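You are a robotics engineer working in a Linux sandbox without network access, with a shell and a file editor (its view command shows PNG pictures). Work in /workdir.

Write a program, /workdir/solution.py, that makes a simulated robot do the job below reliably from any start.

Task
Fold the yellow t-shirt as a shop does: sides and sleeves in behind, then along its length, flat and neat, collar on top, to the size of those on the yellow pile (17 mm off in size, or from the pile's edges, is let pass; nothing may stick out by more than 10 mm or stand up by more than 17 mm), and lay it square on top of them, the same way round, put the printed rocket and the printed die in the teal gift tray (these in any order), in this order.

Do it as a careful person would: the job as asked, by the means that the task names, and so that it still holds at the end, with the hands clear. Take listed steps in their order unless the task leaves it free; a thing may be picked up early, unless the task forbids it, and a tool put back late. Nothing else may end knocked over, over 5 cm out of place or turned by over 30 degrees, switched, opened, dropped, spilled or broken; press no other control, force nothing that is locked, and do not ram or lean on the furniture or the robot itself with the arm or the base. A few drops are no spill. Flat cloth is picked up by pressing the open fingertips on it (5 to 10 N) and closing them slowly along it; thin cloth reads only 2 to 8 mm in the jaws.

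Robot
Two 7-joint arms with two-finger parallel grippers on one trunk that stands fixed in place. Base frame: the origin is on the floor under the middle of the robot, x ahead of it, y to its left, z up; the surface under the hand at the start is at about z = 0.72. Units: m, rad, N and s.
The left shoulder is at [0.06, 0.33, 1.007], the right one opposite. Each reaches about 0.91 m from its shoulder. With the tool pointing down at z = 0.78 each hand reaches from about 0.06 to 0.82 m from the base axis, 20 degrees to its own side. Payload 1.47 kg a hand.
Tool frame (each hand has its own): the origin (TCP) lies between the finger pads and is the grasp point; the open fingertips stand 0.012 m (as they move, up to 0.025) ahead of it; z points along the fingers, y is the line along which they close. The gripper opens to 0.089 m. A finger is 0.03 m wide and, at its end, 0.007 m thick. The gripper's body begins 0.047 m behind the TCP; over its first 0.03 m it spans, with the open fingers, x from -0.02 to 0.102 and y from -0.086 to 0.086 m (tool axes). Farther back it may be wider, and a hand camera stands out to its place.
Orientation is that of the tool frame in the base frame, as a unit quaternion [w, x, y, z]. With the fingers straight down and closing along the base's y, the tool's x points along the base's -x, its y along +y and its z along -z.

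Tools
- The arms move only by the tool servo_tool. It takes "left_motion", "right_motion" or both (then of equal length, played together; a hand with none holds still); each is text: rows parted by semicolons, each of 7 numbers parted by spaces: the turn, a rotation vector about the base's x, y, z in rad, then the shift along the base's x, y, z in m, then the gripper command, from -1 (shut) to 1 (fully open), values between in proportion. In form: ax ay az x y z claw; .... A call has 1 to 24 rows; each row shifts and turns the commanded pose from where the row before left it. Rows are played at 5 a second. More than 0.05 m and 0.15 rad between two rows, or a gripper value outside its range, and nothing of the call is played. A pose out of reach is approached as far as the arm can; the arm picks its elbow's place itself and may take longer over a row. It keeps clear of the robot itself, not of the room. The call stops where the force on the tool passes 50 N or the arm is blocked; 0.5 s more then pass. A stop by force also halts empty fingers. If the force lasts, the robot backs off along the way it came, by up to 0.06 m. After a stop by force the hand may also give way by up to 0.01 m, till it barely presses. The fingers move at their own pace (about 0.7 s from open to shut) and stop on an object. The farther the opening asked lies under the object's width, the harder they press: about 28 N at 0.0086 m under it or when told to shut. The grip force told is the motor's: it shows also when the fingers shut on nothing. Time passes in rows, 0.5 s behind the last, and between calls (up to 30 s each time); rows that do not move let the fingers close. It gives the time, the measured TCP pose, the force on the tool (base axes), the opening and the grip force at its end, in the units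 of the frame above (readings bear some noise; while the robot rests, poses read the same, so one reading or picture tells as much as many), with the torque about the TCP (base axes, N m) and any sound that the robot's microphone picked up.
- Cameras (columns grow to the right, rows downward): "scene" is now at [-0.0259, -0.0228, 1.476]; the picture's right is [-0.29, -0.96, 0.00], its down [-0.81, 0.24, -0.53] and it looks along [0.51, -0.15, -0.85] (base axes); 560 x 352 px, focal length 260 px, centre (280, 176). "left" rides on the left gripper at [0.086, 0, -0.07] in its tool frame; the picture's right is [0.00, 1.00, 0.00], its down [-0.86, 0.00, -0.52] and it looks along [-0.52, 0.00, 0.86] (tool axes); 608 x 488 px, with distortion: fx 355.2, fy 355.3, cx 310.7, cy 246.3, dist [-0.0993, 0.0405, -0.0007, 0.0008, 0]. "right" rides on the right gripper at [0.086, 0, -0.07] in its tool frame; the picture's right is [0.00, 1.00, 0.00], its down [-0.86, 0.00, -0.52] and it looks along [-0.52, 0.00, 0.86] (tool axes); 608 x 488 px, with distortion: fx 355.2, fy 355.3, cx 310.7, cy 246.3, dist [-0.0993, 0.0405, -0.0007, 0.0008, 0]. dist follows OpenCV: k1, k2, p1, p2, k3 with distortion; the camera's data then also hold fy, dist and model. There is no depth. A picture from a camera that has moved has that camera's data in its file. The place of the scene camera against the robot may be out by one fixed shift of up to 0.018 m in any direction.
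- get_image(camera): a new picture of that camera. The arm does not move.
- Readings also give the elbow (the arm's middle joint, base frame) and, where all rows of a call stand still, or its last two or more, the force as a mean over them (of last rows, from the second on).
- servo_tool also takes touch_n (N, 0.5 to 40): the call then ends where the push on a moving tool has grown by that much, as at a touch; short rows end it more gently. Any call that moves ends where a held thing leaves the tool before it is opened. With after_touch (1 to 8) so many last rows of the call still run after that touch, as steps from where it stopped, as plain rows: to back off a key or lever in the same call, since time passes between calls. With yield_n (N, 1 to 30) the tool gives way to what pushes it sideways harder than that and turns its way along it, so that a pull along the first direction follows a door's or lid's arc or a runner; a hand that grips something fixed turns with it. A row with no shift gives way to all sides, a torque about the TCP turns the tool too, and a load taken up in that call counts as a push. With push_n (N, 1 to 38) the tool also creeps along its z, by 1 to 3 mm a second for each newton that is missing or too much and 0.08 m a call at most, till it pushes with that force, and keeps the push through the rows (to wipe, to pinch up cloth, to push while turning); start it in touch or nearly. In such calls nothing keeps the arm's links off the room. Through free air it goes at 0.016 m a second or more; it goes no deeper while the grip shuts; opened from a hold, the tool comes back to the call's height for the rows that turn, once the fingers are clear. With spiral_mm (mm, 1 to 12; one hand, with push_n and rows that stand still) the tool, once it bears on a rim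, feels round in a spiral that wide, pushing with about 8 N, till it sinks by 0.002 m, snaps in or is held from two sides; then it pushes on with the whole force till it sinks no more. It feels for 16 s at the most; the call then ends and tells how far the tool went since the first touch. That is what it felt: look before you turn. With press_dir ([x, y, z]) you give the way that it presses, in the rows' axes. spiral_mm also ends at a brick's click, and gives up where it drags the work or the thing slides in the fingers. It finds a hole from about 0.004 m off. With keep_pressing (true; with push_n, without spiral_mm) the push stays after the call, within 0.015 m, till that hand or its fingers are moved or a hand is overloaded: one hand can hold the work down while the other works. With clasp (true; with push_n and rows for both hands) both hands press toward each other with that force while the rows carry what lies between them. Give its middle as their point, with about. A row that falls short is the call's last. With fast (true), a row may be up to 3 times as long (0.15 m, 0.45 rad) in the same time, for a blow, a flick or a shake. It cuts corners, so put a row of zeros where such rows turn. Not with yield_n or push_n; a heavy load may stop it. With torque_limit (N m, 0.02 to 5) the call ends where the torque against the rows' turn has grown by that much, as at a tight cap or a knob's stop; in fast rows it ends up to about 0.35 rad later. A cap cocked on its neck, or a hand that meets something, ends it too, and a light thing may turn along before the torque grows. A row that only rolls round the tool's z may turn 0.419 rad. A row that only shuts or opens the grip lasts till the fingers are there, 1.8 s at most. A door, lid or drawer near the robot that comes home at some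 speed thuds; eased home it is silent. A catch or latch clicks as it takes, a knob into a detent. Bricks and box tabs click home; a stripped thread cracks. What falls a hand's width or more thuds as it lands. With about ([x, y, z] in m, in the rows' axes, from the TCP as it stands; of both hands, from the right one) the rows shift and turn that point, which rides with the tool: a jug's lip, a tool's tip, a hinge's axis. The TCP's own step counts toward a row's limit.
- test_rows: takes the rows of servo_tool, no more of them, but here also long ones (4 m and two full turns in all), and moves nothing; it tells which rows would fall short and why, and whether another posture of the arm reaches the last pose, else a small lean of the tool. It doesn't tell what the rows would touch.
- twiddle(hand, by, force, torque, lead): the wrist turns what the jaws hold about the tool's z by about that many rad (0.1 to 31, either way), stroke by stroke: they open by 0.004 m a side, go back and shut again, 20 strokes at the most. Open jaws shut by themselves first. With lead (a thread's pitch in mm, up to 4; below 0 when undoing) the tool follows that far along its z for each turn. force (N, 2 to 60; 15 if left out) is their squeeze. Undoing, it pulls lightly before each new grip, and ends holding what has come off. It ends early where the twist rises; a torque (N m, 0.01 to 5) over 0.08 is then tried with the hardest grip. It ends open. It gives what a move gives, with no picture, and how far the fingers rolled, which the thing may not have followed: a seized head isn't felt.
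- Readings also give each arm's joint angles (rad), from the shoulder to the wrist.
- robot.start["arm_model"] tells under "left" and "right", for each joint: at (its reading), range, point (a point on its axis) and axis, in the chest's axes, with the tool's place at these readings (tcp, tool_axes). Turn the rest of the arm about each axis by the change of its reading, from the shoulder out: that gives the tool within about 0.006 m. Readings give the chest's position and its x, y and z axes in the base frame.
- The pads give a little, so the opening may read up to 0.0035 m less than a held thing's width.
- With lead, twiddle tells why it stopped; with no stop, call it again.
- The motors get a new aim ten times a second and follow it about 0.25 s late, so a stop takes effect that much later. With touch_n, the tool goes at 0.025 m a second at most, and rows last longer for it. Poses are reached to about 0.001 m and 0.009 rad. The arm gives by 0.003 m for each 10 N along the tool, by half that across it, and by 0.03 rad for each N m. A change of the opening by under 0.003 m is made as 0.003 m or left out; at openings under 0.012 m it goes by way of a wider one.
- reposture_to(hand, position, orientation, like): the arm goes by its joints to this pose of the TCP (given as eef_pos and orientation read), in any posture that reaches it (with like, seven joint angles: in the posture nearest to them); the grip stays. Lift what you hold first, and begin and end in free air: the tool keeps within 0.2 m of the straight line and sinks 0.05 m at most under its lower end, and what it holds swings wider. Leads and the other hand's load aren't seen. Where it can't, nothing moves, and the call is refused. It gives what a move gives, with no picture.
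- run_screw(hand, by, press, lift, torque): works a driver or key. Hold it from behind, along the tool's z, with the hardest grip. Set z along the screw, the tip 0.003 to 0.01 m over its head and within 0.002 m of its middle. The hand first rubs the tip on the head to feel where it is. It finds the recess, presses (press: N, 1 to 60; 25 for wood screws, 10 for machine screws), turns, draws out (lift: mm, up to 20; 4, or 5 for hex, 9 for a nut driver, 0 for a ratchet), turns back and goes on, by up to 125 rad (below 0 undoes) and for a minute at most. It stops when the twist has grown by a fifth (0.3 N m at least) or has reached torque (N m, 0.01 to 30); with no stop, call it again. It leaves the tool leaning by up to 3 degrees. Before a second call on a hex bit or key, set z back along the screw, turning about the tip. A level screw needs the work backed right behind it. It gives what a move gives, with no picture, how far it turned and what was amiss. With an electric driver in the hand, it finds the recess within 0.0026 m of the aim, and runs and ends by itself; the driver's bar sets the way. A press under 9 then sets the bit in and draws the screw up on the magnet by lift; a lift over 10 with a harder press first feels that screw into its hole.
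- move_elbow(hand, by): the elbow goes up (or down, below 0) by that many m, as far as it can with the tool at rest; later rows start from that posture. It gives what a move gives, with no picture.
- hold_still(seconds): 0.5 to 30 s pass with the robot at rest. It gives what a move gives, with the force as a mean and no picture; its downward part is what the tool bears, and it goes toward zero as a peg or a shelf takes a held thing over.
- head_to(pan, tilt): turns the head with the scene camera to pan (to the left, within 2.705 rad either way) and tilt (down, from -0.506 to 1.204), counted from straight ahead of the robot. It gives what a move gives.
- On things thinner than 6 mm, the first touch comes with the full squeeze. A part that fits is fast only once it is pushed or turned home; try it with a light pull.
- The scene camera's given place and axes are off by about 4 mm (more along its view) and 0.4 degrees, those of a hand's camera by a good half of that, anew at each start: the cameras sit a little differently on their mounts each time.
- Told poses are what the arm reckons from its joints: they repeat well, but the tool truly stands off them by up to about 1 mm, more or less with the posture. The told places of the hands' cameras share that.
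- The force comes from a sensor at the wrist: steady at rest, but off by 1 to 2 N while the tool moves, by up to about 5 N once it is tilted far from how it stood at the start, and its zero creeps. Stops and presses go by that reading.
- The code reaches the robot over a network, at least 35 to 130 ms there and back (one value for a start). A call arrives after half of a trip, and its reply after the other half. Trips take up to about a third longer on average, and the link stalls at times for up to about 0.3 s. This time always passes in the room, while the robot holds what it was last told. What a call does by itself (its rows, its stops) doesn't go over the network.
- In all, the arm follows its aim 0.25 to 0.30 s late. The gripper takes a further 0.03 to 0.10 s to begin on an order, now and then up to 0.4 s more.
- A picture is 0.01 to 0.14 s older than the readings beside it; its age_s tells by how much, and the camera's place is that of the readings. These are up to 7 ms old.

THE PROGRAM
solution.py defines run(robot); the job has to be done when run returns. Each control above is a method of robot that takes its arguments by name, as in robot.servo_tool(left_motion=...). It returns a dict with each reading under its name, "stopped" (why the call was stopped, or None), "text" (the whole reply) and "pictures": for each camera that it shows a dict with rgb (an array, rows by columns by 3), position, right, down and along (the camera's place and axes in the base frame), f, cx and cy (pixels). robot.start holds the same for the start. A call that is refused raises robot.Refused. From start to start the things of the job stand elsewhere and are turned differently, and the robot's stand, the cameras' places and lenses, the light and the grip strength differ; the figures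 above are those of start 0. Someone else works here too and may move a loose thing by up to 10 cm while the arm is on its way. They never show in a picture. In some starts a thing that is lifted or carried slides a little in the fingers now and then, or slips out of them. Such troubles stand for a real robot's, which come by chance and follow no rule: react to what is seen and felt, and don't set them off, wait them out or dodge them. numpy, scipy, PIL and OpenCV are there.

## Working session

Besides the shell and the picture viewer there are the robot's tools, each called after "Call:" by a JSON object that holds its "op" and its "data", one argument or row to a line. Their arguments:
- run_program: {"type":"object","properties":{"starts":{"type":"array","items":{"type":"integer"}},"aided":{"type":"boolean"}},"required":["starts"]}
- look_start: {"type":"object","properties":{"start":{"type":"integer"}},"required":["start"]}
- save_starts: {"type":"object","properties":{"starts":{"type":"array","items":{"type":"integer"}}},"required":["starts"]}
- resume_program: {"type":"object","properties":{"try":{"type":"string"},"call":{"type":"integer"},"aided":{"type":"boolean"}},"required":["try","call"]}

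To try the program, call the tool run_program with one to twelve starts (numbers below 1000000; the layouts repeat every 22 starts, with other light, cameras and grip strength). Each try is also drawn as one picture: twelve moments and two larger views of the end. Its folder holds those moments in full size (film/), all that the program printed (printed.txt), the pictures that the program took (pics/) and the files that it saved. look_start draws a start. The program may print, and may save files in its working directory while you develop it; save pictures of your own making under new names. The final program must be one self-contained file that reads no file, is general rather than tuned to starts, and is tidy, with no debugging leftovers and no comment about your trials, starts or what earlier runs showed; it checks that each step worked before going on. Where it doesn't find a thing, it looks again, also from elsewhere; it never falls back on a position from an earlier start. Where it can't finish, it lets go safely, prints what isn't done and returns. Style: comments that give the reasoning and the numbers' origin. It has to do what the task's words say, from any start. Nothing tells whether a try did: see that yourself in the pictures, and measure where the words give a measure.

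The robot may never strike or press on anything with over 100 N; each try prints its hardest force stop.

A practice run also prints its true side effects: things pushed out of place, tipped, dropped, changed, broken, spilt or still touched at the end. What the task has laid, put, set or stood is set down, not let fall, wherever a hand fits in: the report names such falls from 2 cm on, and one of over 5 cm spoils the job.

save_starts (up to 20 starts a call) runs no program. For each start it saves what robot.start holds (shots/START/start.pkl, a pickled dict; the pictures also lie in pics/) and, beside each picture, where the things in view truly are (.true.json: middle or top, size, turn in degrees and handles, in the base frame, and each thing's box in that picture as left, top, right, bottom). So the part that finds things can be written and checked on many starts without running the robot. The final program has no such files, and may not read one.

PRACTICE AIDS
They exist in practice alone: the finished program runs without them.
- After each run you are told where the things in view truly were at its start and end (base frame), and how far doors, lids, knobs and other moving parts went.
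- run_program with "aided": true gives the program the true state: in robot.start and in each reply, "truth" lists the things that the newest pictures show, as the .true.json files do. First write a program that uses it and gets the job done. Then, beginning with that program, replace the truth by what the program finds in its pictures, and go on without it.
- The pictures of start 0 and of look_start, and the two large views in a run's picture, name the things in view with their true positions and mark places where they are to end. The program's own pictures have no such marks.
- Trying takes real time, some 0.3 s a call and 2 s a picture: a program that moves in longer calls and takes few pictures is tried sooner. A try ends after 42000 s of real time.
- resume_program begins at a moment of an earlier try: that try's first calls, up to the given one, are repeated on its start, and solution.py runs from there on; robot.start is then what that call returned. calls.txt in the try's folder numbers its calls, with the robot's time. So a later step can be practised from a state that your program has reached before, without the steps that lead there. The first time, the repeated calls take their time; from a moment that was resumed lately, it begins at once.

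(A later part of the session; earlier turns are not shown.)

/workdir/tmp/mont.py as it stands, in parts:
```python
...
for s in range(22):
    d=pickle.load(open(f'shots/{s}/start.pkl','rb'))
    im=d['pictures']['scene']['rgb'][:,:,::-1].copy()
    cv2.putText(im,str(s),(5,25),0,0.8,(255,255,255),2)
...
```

View /workdir/tmp/m0.png

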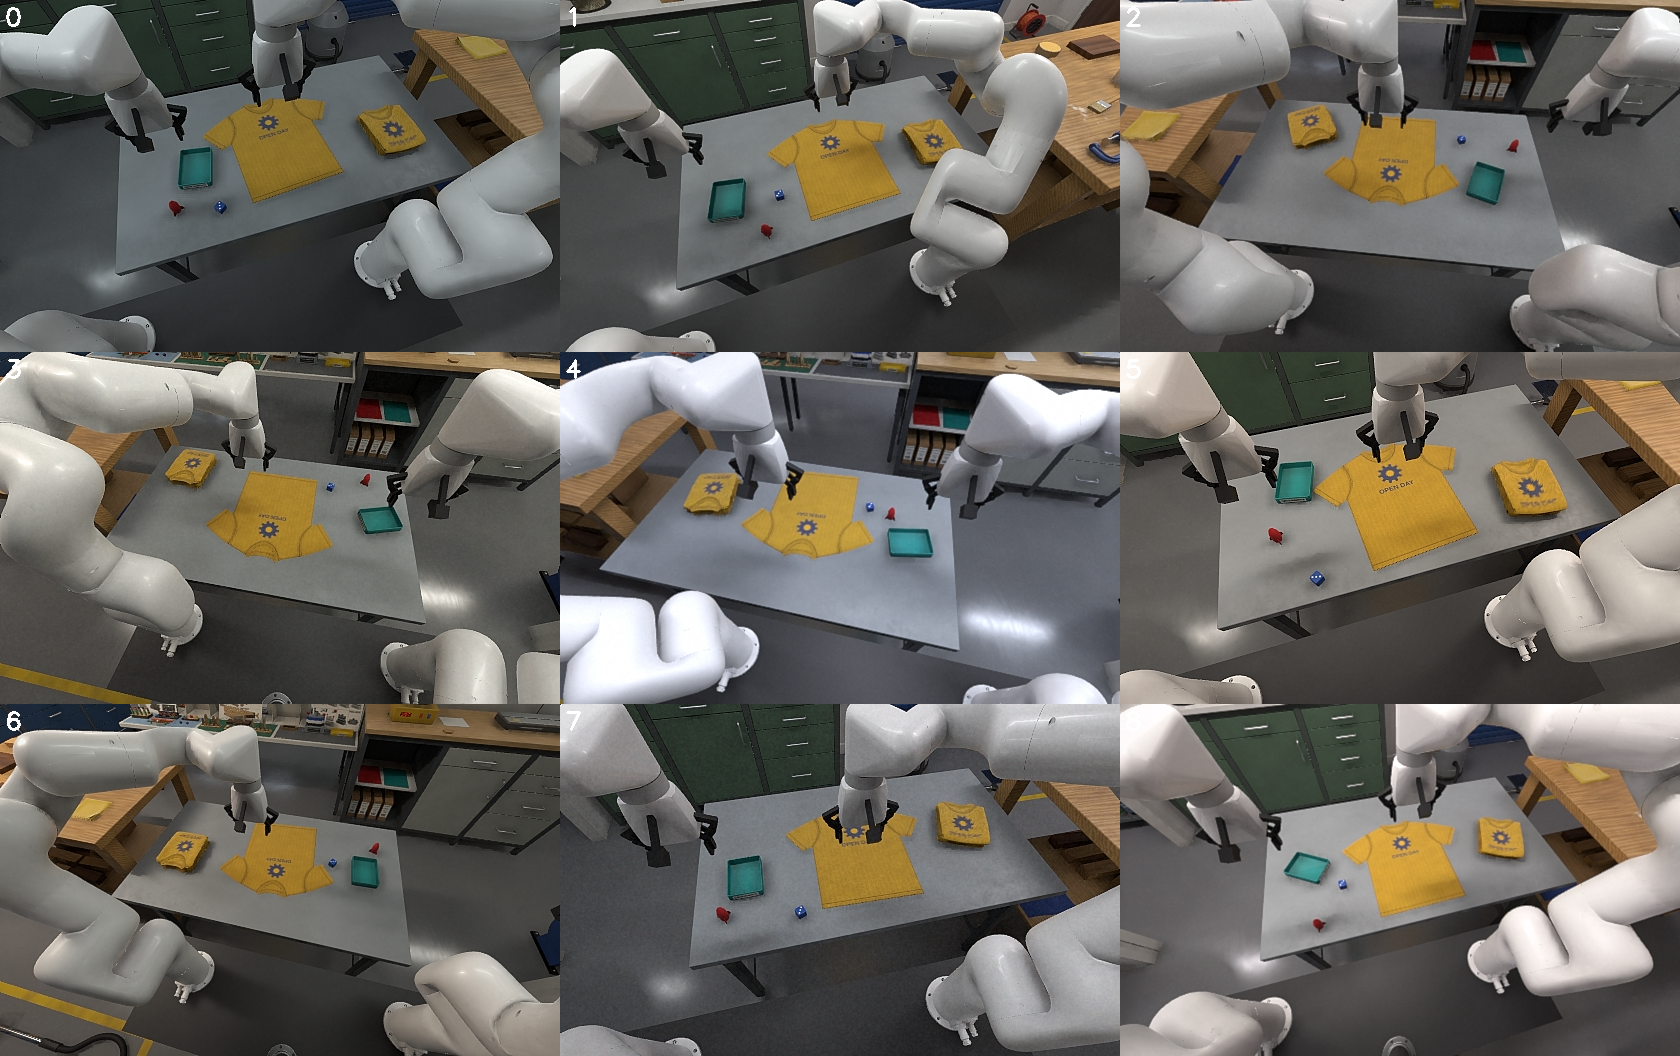

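View /workdir/tmp/m9.png

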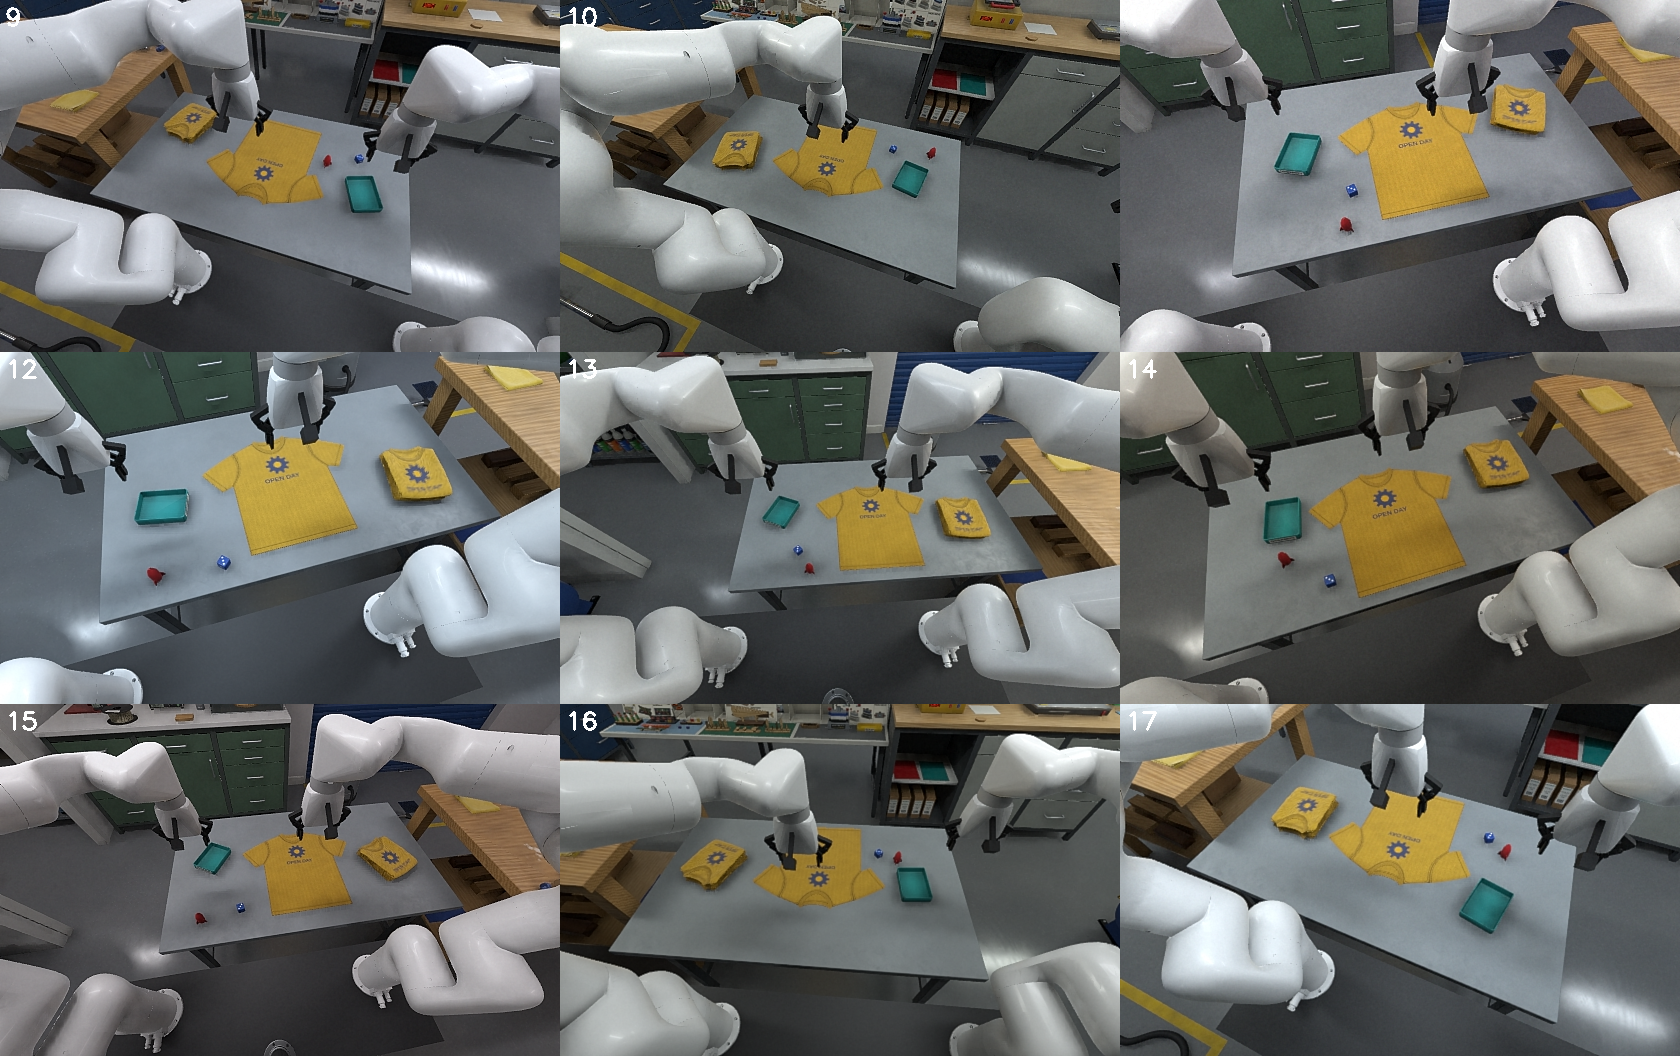

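```bash
cd /workdir; cat > tmp/geo.py <<'E'
import numpy as np, cv2
def project(cam,P):
    P=np.asarray(P,float)
    d=P-np.asarray(cam['position'])
    x=d@np.asarray(cam['right']); y=d@np.asarray(cam['down']); z=d@np.asarray(cam['along'])
    z=np.where(z<1e-3,1e-3,z)
    x=x/z;y=y/z
    if cam.get('dist') is not None:
        k1,k2,p1,p2,k3=cam['dist']
        r2=x*x+y*y
        k=1+k1*r2+k2*r2*r2+k3*r2**3
        x,y=x*k+2*p1*x*y+p2*(r2+2*x*x), y*k+p1*(r2+2*y*y)+2*p2*x*y
    return np.stack([cam['f']*x+cam['cx'], cam.get('fy',cam['f'])*y+cam['cy']],-1)
def top(cam,x0,x1,y0,y1,z,res):
    # image: rows = -x , cols = -y
    xs=np.arange(x1,x0,-res); ys=np.arange(y1,y0,-res)
    X,Y=np.meshgrid(xs,ys,indexing='ij')
    uv=project(cam,np.stack([X,Y,np.full_like(X,z)],-1)).astype(np.float32)
    return cv2.remap(cam['rgb'],uv[...,0],uv[...,1],cv2.INTER_CUBIC)
E
cat > tmp/mont2.py <<'E'
import pickle, numpy as np, cv2, json,sys
sys.path.insert(0,'tmp')
from geo import *
ims=[]
for s in range(22):
    d=pickle.load(open(f'shots/{s}/start.pkl','rb'))
    res=0.004
    im=top(d['pictures']['scene'],0,1.1,-0.95,0.95,0.72,res)[:,:,::-1].copy()
    cv2.putText(im,str(s),(5,25),0,0.8,(0,0,255),2)
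    for sy in (0.33,-0.33):
        cv2.circle(im,(int((0.95-sy)/res),int((1.1-0.06)/res)),int(0.72/res),(0,255,0),1)
    ims.append(im)
while len(ims)<24: ims.append(np.zeros_like(ims[0]))
cv2.imwrite(f'tmp/t.png',np.vstack([np.hstack(ims[i*4:i*4+4]) for i in range(6)]))
E
python3 tmp/mont2.py
```

```text
(no output)
```

View /workdir/tmp/t.png

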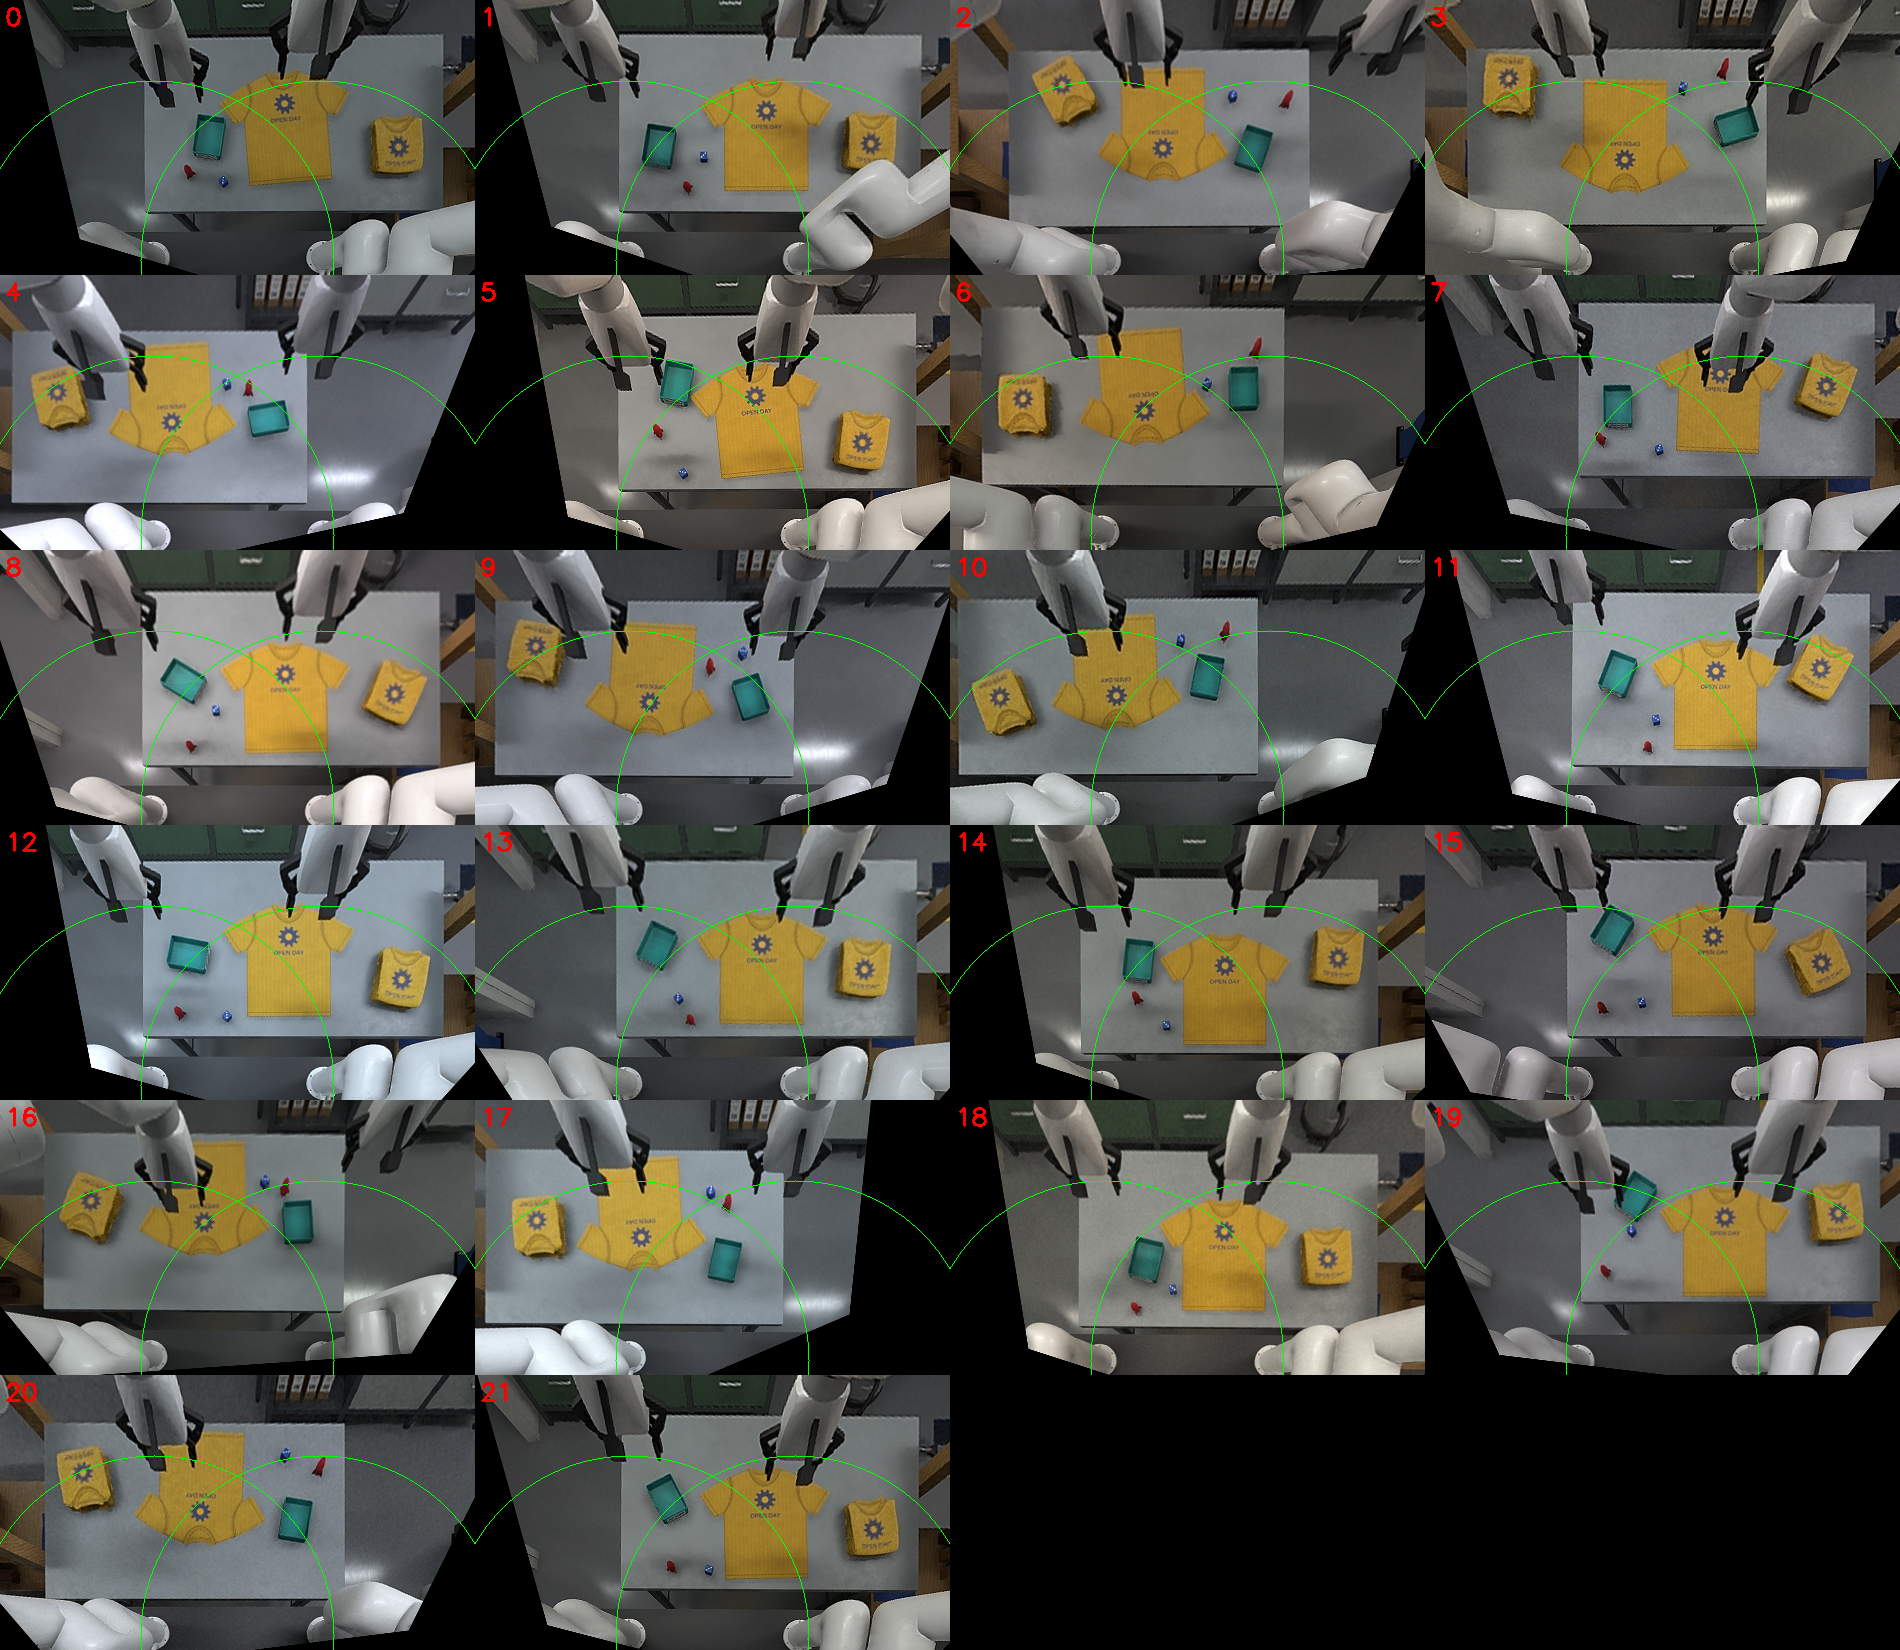

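```bash
cd /workdir; cat > lib0.py <<'E'
import numpy as np, cv2, time
from scipy.spatial.transform import Rotation as Rot, Slerp
np.set_printoptions(precision=4,suppress=True,linewidth=150)
DOWN=Rot.from_quat([0,1,0,0])
def ori(yaw=0,tilt=0,tdir=0):
    """fingers down, turned by yaw about z, then leaned by tilt so that the tips point toward azimuth tdir"""
    ax=np.array([np.sin(tdir),-np.cos(tdir),0])
    return Rot.from_rotvec(ax*tilt)*Rot.from_rotvec([0,0,yaw])*DOWN
class Bot:
    def __init__(s,robot):
        s.r=robot; s.last=robot.start; s.claw={}
        for h in('left','right'):
            o=s.last[h+'_opening']
            s.claw[h]=1.0 if o>0.08 else (-1.0 if o<0.012 else o/0.089*2-1)
    def pos(s,h): return np.array(s.last[h+'_eef_pos'])
    def rot(s,h):
        w,x,y,z=s.last[h+'_orientation']; return Rot.from_quat([x,y,z,w])
    def rep(s,tag=''):
        L=s.last
        print(tag,'t=%.1f'%L['t'],L['stopped'],*[f"\n    {h[0]} p={s.pos(h)} F={L[h+'_contact_force']} o={L[h+'_opening']} g={L[h+'_grasp_force']}" for h in('left','right')])
    def rows(s,h,way,n):
        p=s.pos(h);r=s.rot(h);out=[]
        for P,R,c in way:
            dr=(R*r.inv()).as_rotvec(); dp=P-p
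            out.append(' '.join('%.5f'%v for v in [*dr,*dp,c])); p=P;r=R
        return out
    def play(s,ways,**kw):
        n=len(next(iter(ways.values())))
        rows={h:s.rows(h,w,n) for h,w in ways.items()}
        for i in range(0,n,24):
            s.last=s.r.servo_tool(**{h+'_motion':'; '.join(r[i:i+24]) for h,r in rows.items()},**kw)
            if s.last['stopped']: print('STOP',s.last['stopped']); break
        for h,w in ways.items(): s.claw[h]=w[-1][2]
        return s.last
    def go(s,step=0.04,n=None,kw={},**tg):
        """tg: hand=list of (pos,rot,claw) waypoints (None keeps)"""
        tg={h:(v if isinstance(v,list) else [v]) for h,v in tg.items()}
        cur={h:(s.pos(h),s.rot(h),s.claw[h]) for h in tg}
        ways={h:[] for h in tg}
        for k in range(len(next(iter(tg.values())))):
            nx={}
            m=1
            for h in tg:
                t=tuple(tg[h][k])+(None,None)
                P=cur[h][0] if t[0] is None else np.array(t[0],float)
                R=cur[h][1] if t[1] is None else t[1]
                c=cur[h][2] if t[2] is None else t[2]
                nx[h]=(P,R,c)
                m=max(m,int(np.ceil(np.linalg.norm(P-cur[h][0])/step)),int(np.ceil((R*cur[h][1].inv()).magnitude()/0.14)))
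            if n: m=max(m,n)
            for h in tg:
                p0,r0,c0=cur[h];P,R,c=nx[h];dv=(R*r0.inv()).as_rotvec()
                for i in range(1,m+1):
                    a=i/m
                    ways[h].append((p0+(P-p0)*a,Rot.from_rotvec(dv*a)*r0,c0+(c-c0)*a))
            cur=nx
        return s.play(ways,**kw)
    def pic(s,c):
        return s.r.get_image(camera=c)['pictures'][c]
E
cat > tmp/main.py <<'E'
def run(robot):
    import os,sys
    print(os.getcwd(),os.listdir('.'))
    b=Bot(robot)
    t0=time.time()
    r=b.go(right=([0.52,-0.63,0.98],ori(0)),left=([0.45,0.25,1.0],ori(0)))
    print(r['text']); print(list(r.keys()), r['pictures'].keys(), time.time()-t0)
    b.pic('right')
    b.go(right=([0.50,-0.63,0.86],ori(0)))
    b.pic('right')
    b.go(right=([0.50,-0.50,0.80],ori(-np.pi/2,0.5,-np.pi/2)))
    b.rep()
    b.pic('right')
    b.go(right=[([0.50,-0.45,0.9],ori(0)),([0.6,-0.19,1.08],ori(0))])
    b.pic('right')
    print(time.time()-t0)
    b.go(right=([0.5,-0.30,0.75],ori(0),0.0))
    r=b.go(right=([0.5,-0.30,0.70],),step=0.005,kw=dict(touch_n=4))
    print(r['text'])
    r=robot.servo_tool(right_motion='; '.join(f'0 0 0 0 0 0 {c:.2f}' for c in [0,0,0,0]+list(np.linspace(0,-1,10))+[-1,-1]),push_n=7)
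    b.last=r;b.claw['right']=-1
    print(r['text'])
    b.pic('right')
    b.go(right=([0.5,-0.30,0.80],),step=0.02);b.rep()
    b.pic('right');b.pic('scene')
    b.go(right=([0.5,-0.30,1.0],),step=0.02);b.rep()
    b.pic('right');b.pic('scene')
    print(time.time()-t0)
E
cat lib0.py tmp/main.py > solution.py
```

```text
(no output)
```

Call:
{"op": "run_program", "data": {
  "starts": [0],
  "aided": true
}}

```text
start 0: the program ran to its end; ended at 30 s after 18 calls; force stops 0; side effects: od tee is still touched; picture: runs/004_start0/film.png
truly, at the start (base frame, m): yellow t-shirt middle [0.594, -0.193, 0.722], its own corners (two of the hem, then the upper outer ends) [[0.35, -0.046, 0.722], [0.377, -0.377, 0.722], [0.728, -0.436, 0.723], [0.689, 0.067, 0.723]], the middle of its top edge [0.796, -0.177, 0.722], 100% lying open; printed rocket middle [0.399, 0.188, 0.751], turned -85.0 degrees; teal gift tray top [0.536, 0.112, 0.724], turned -99.0 degrees; printed die middle [0.361, 0.057, 0.734], turned -140.0 degrees; teal gift tray middle [0.536, 0.112, 0.735], turned -99.0 degrees
truly, at the end (base frame, m): yellow t-shirt middle [0.525, -0.277, 0.816], its own corners (two of the hem, then the upper outer ends) [[0.392, -0.311, 0.722], [0.478, -0.342, 0.882], [0.476, -0.295, 0.751], [0.598, -0.079, 0.722]], the middle of its top edge [0.635, -0.342, 0.722], 33% lying open; printed rocket middle [0.399, 0.188, 0.751], turned -85.0 degrees; teal gift tray top [0.536, 0.112, 0.724], turned -99.0 degrees; printed die middle [0.361, 0.057, 0.734], turned -140.0 degrees; teal gift tray middle [0.536, 0.112, 0.735], turned -99.0 degrees; folded yellow t-shirt middle [0.497, -0.616, 0.751], turned -88.0 degrees; folded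 yellow t-shirt middle [0.507, -0.612, 0.73], turned -91.0 degrees
.9995] F=[0.4, -0.1, 0.3] o=0.0888 g=0.1 
    r p=[ 0.4999 -0.5002  0.7998] F=[-0.6, 0.4, 0.5] o=0.0888 g=0.1
41.272313356399536
STOP stopped in row 3 (right hand): the force on the tool changed by as much as was asked; the commanded pose now lies on the row's line, as far along as the tool got
t: 16.6
left_eef_pos: [0.4504, 0.2497, 0.9996]
left_orientation: [0.0, -0.001, 1.0, 0.0]
left_contact_force: [0.4, 0.0, 0.2]
left_torque: [-0.01, 0.07, 0.0]
left_opening: 0.0888
left_grasp_force: 0.1
left_joint angles: [0.59, -0.276, -0.351, 2.213, -0.099, 1.189, -2.85]
left_elbow: [0.0429, 0.3629, 1.3022]
right_eef_pos: [0.5014, -0.3007, 0.7467]
right_orientation: [-0.001, 0.001, 1.0, 0.0]
right_contact_force: [-0.3, 0.5, 1.7]
right_torque: [-0.08, -0.07, 0.0]
right_opening: 0.0445
right_grasp_force: 0.1
right_joint angles: [1.895, -1.255, -1.737, 2.229, -1.41, 1.251, -2.21]
right_elbow: [0.1988, -0.5799, 1.09]
right joints allow a turn about the tool's z of: [5.934, -0.873]
chest position: [-0.0, -0.0001, 1.0072]
chest axes: [[1.0, 0.0, 0.0], [0.0, 1.0, 0.0], [0.0, 0.0, 1.0]]
head pan, tilt: [-0.291, 1.007]
stopped in row 3 (right hand): the force on the tool changed by as much as was asked; the commanded pose now lies on the row's line, as far along as the tool got
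t: 25.4
left_eef_pos: [0.4503, 0.2497, 0.9997]
left_orientation: [0.0, -0.001, 1.0, 0.0]
left_contact_force: [0.5, 0.0, 0.2]
left_mean force: [0.41, -0.01, 0.23]
left_torque: [0.0, 0.07, 0.0]
left_opening: 0.0888
left_grasp_force: 0.1
left_joint angles: [0.59, -0.276, -0.351, 2.213, -0.099, 1.189, -2.85]
left_elbow: [0.0429, 0.3629, 1.3022]
right_eef_pos: [0.5019, -0.3006, 0.7474]
right_orientation: [0.003, 0.0, 1.0, 0.0]
right_contact_force: [-0.6, -0.9, 6.8]
right_mean force: [-0.64, -0.7, 6.94]
right_torque: [-0.09, -0.04, 0.01]
right_opening: 0.0048
right_grasp_force: 4.2
right_joint angles: [1.892, -1.251, -1.737, 2.234, -1.417, 1.243, -2.208]
right_elbow: [0.1981, -0.5799, 1.091]
right joints allow a turn about the tool's z of: [5.934, -0.873]
chest position: [-0.0001, -0.0001, 1.0072]
chest axes: [[1.0, 0.0, 0.0001], [0.0, 1.0, 0.0], [-0.0001, 0.0, 1.0]]
head pan, tilt: [-0.291, 1.007]
 t=26.6 None 
    l p=[0.4505 0.2496 0.9996] F=[0.4, 0.0, 0.3] o=0.0888 g=0.0 
    r p=[ 0.4986 -0.2998  0.7963] F=[-0.8, 0.4, -0.7] o=0.0044 g=3.5
 t=29.5 None 
    l p=[0.4505 0.2496 0.9996] F=[0.2, 0.1, 0.5] o=0.0888 g=0.0 
    r p=[ 0.4997 -0.3002  1.    ] F=[-0.2, 0.2, -0.8] o=0.0044 g=3.3
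380.67971110343933
```

```bash
cd /workdir; ls -R runs/004_start0 | head -80; cat runs/004_start0/calls.txt; head -40 runs/004_start0/printed.txt
```

```text
runs/004_start0:
calls.txt
film
film.png
pics
printed.txt
solution.py

runs/004_start0/film:
00_0s.png
01_8s.png
02_8s.png
03_13s.png
04_13s.png
05_25s.png
06_25s.png
07_27s.png
08_27s.png
09_30s.png
10_30s.png
11_30s.png

runs/004_start0/pics:
000_left.json
000_left.png
000_right.json
000_right.png
000_scene.json
000_scene.png
002_right.json
002_right.png
004_right.json
004_right.png
007_right.json
007_right.png
010_right.json
010_right.png
015_right.json
015_right.png
017_right.json
017_right.png
018_scene.json
018_scene.png
020_right.json
020_right.png
021_scene.json
021_scene.png
1 3.2 s servo_tool
2 3.2 s get_image
3 4.6 s servo_tool
4 4.7 s get_image
5 7.6 s servo_tool
6 7.7 s get_image
7 12.8 s servo_tool
8 12.8 s get_image
9 15.6 s servo_tool
10 16.6 s servo_tool
11 25.4 s servo_tool
12 25.4 s get_image
13 26.6 s servo_tool
14 26.7 s get_image
15 26.7 s get_image
16 29.5 s servo_tool
17 29.5 s get_image
18 29.6 s get_image
/workdir/runs/004_start0 ['.link', 'solution.py', 'printed.txt', 'pics']
t: 3.2
left_eef_pos: [0.4504, 0.2499, 0.9996]
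left_orientation: [0.0, -0.001, 1.0, -0.001]
left_contact_force: [0.3, 0.2, 0.5]
left_torque: [-0.01, 0.04, 0.0]
left_opening: 0.0888
left_grasp_force: 0.1
left_joint angles: [0.59, -0.276, -0.351, 2.215, -0.099, 1.189, -2.852]
left_elbow: [0.0429, 0.3629, 1.3022]
right_eef_pos: [0.52, -0.6304, 0.9797]
right_orientation: [0.001, 0.0, 1.0, 0.002]
right_contact_force: [-0.2, 0.9, -0.2]
right_torque: [-0.11, -0.03, 0.0]
right_opening: 0.0888
right_grasp_force: 0.0
right_joint angles: [1.553, -1.143, -1.381, 1.588, -1.131, 1.735, -3.063]
right_elbow: [0.107, -0.5927, 1.1379]
left joints allow a turn about the tool's z of: [0.175, -6.109]
right joints allow a turn about the tool's z of: [6.283, 0.0]
chest position: [-0.0, 0.0, 1.0072]
chest axes: [[1.0, 0.0, 0.0], [0.0, 1.0, -0.0001], [0.0, 0.0001, 1.0]]
head pan, tilt: [-0.291, 1.007]
['stopped', 'text', 't', 'left_eef_pos', 'left_orientation', 'left_contact_force', 'left_torque', 'left_opening', 'left_grasp_force', 'left_joint angles', 'left_elbow', 'right_eef_pos', 'right_orientation', 'right_contact_force', 'right_torque', 'right_opening', 'right_grasp_force', 'right_joint angles', 'right_elbow', "left joints allow a turn about the tool's z of", "right joints allow a turn about the tool's z of", 'chest position', 'chest axes', 'head pan, tilt', 'truth', 'pictures'] dict_keys([]) 7.598345518112183
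 t=7.6 None 
    l p=[0.4503 0.2496 0.9995] F=[0.4, -0.1, 0.3] o=0.0888 g=0.1 
    r p=[ 0.4999 -0.5002  0.7998] F=[-0.6, 0.4, 0.5] o=0.0888 g=0.1
41.272313356399536
STOP stopped in row 3 (right hand): the force on the tool changed by as much as was asked; the commanded pose now lies on the row's line, as far along as the tool got
t: 16.6
left_eef_pos: [0.4504, 0.2497, 0.9996]
left_orientation: [0.0, -0.001, 1.0, 0.0]
left_contact_force: [0.4, 0.0, 0.2]
left_torque: [-0.01, 0.07, 0.0]
left_opening: 0.0888
left_grasp_force: 0.1
left_joint angles: [0.59, -0.276, -0.351, 2.213, -0.099, 1.189, -2.85]
left_elbow: [0.0429, 0.3629, 1.3022]
right_eef_pos: [0.5014, -0.3007, 0.7467]
right_orientation: [-0.001, 0.001, 1.0, 0.0]
```

View /workdir/runs/004_start0/film.png

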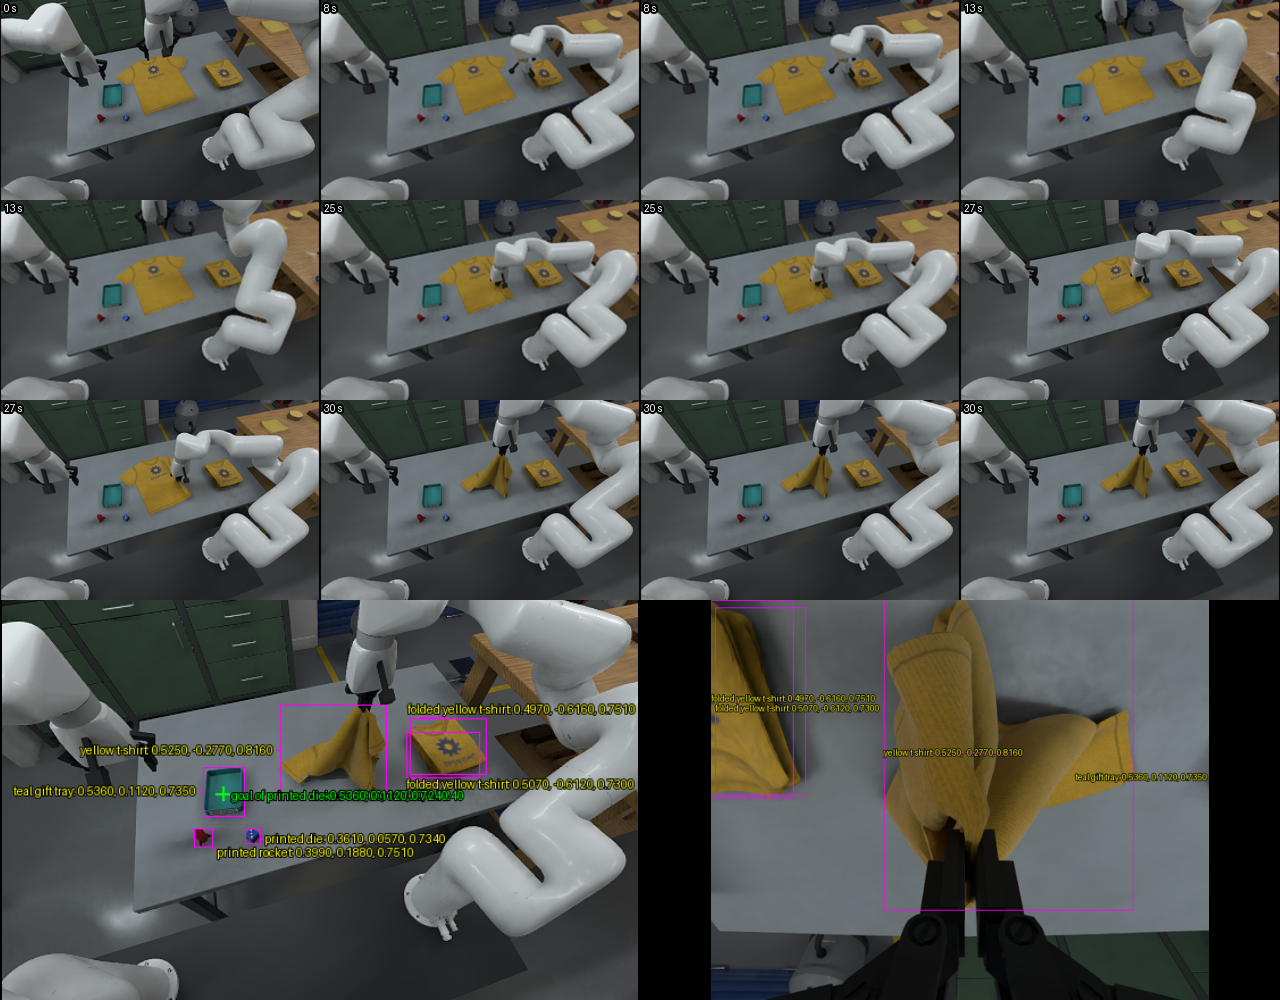

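```bash
cd /workdir; cat > tmp/cat.py <<'E'
import sys,cv2,numpy as np
# usage: cat.py out cols scale files...
out=sys.argv[1];cols=int(sys.argv[2]);sc=float(sys.argv[3])
ims=[]
for f in sys.argv[4:]:
    im=cv2.imread(f); im=cv2.resize(im,None,fx=sc,fy=sc,interpolation=cv2.INTER_AREA if sc<1 else cv2.INTER_CUBIC)
    cv2.putText(im,f.split('/')[-1][:-4],(3,14),0,0.5,(0,0,255),1); ims.append(im)
H=max(i.shape[0] for i in ims);W=max(i.shape[1] for i in ims)
ims=[np.pad(i,((0,H-i.shape[0]),(0,W-i.shape[1]),(0,0))) for i in ims]
while len(ims)%cols: ims.append(np.zeros((H,W,3),np.uint8))
cv2.imwrite(out,np.vstack([np.hstack(ims[i:i+cols]) for i in range(0,len(ims),cols)]))
E
P=runs/004_start0/pics; python3 tmp/cat.py tmp/a.png 3 1 $P/002_right.png $P/004_right.png $P/007_right.png $P/010_right.png $P/015_right.png $P/017_right.png
```

```text
(no output)
```

View /workdir/tmp/a.png

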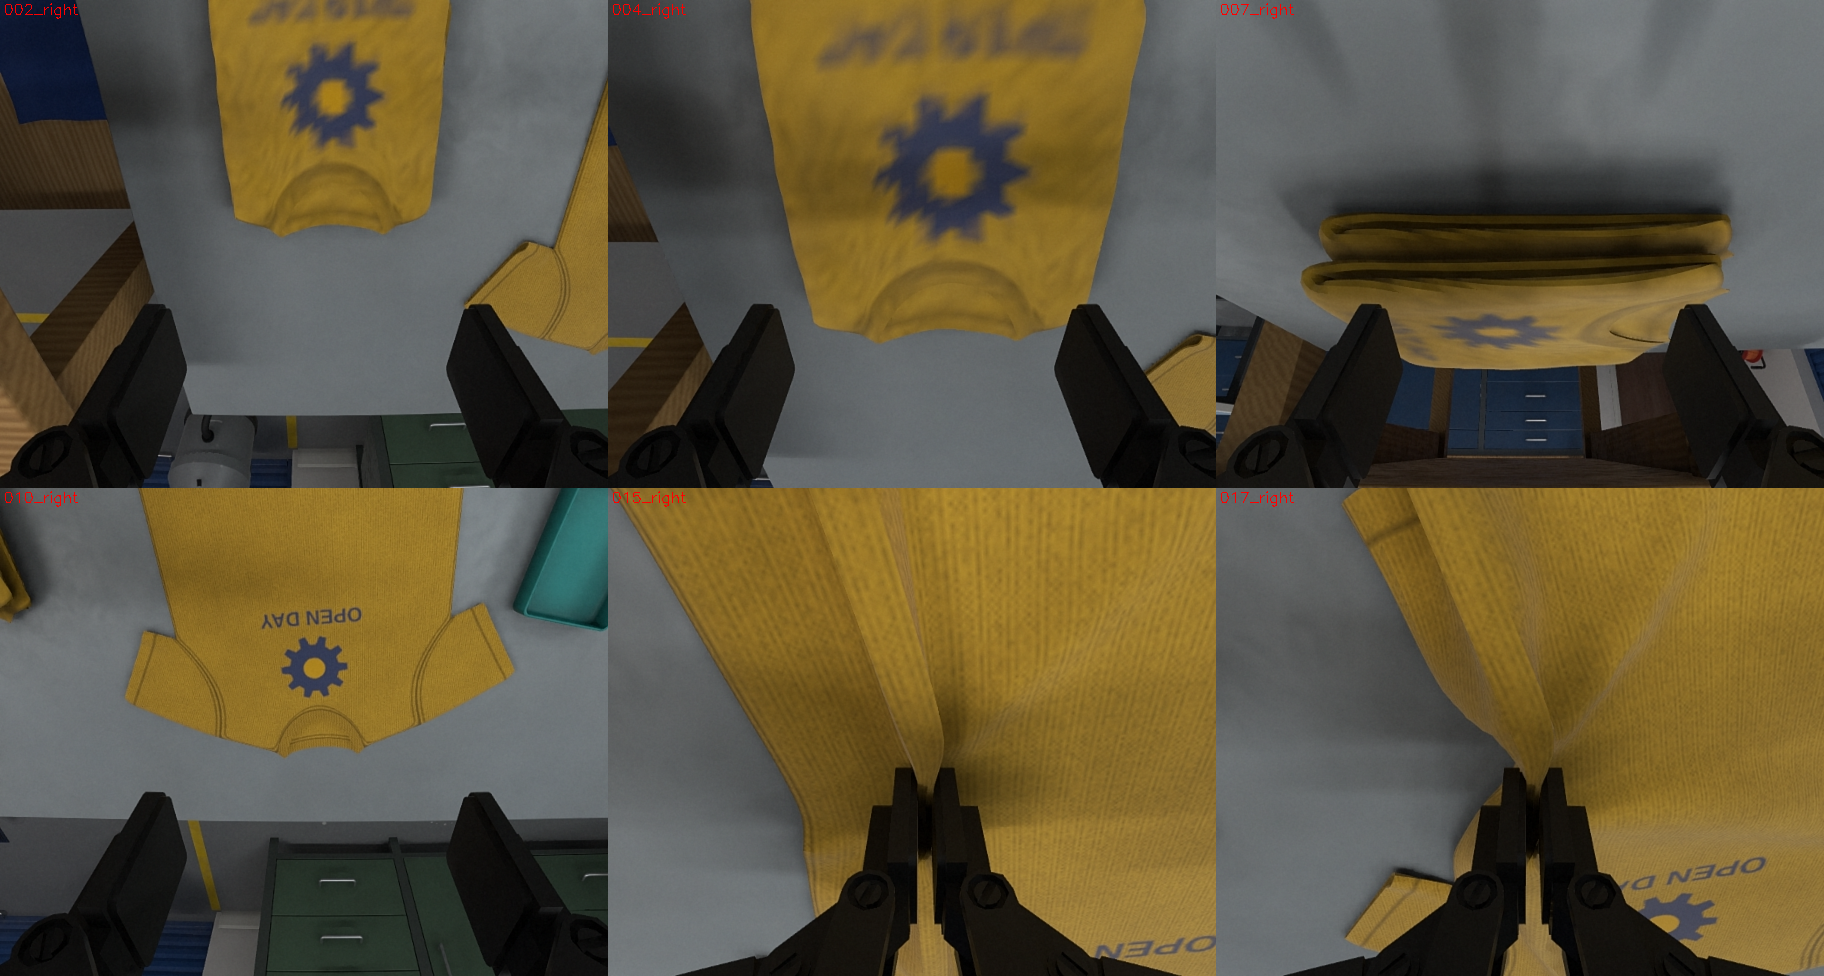

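```bash
cd /workdir; which gcc g++ cc clang rustc go tcc; pip list 2>/dev/null; cat > tmp/main.py <<'E'
def run(robot):
    b=Bot(robot)
    t0=time.time()
    print('T0',t0)
    sh=[t for t in robot.start['truth'] if t['name']=='yellow t-shirt'][0]
    s=np.sign(sh['centre'][1]); h='left' if s>0 else 'right'
    r=b.go(**{h:([0.55,s*0.62,1.1],ori(0))})
    r=robot.get_image(camera=h)
    for t in r['truth']:
        if 'folded' in t['name']: print(t)
    r=robot.hold_still(seconds=10)
    print('T1',time.time(),time.time()-t0)
E
cat lib0.py tmp/main.py > solution.py
```

```text
which: no gcc in (/usr/local/sbin:/usr/local/bin:/usr/sbin:/usr/bin:/sbin:/bin)
which: no g++ in (/usr/local/sbin:/usr/local/bin:/usr/sbin:/usr/bin:/sbin:/bin)
which: no cc in (/usr/local/sbin:/usr/local/bin:/usr/sbin:/usr/bin:/sbin:/bin)
which: no clang in (/usr/local/sbin:/usr/local/bin:/usr/sbin:/usr/bin:/sbin:/bin)
which: no rustc in (/usr/local/sbin:/usr/local/bin:/usr/sbin:/usr/bin:/sbin:/bin)
which: no go in (/usr/local/sbin:/usr/local/bin:/usr/sbin:/usr/bin:/sbin:/bin)
which: no tcc in (/usr/local/sbin:/usr/local/bin:/usr/sbin:/usr/bin:/sbin:/bin)
```

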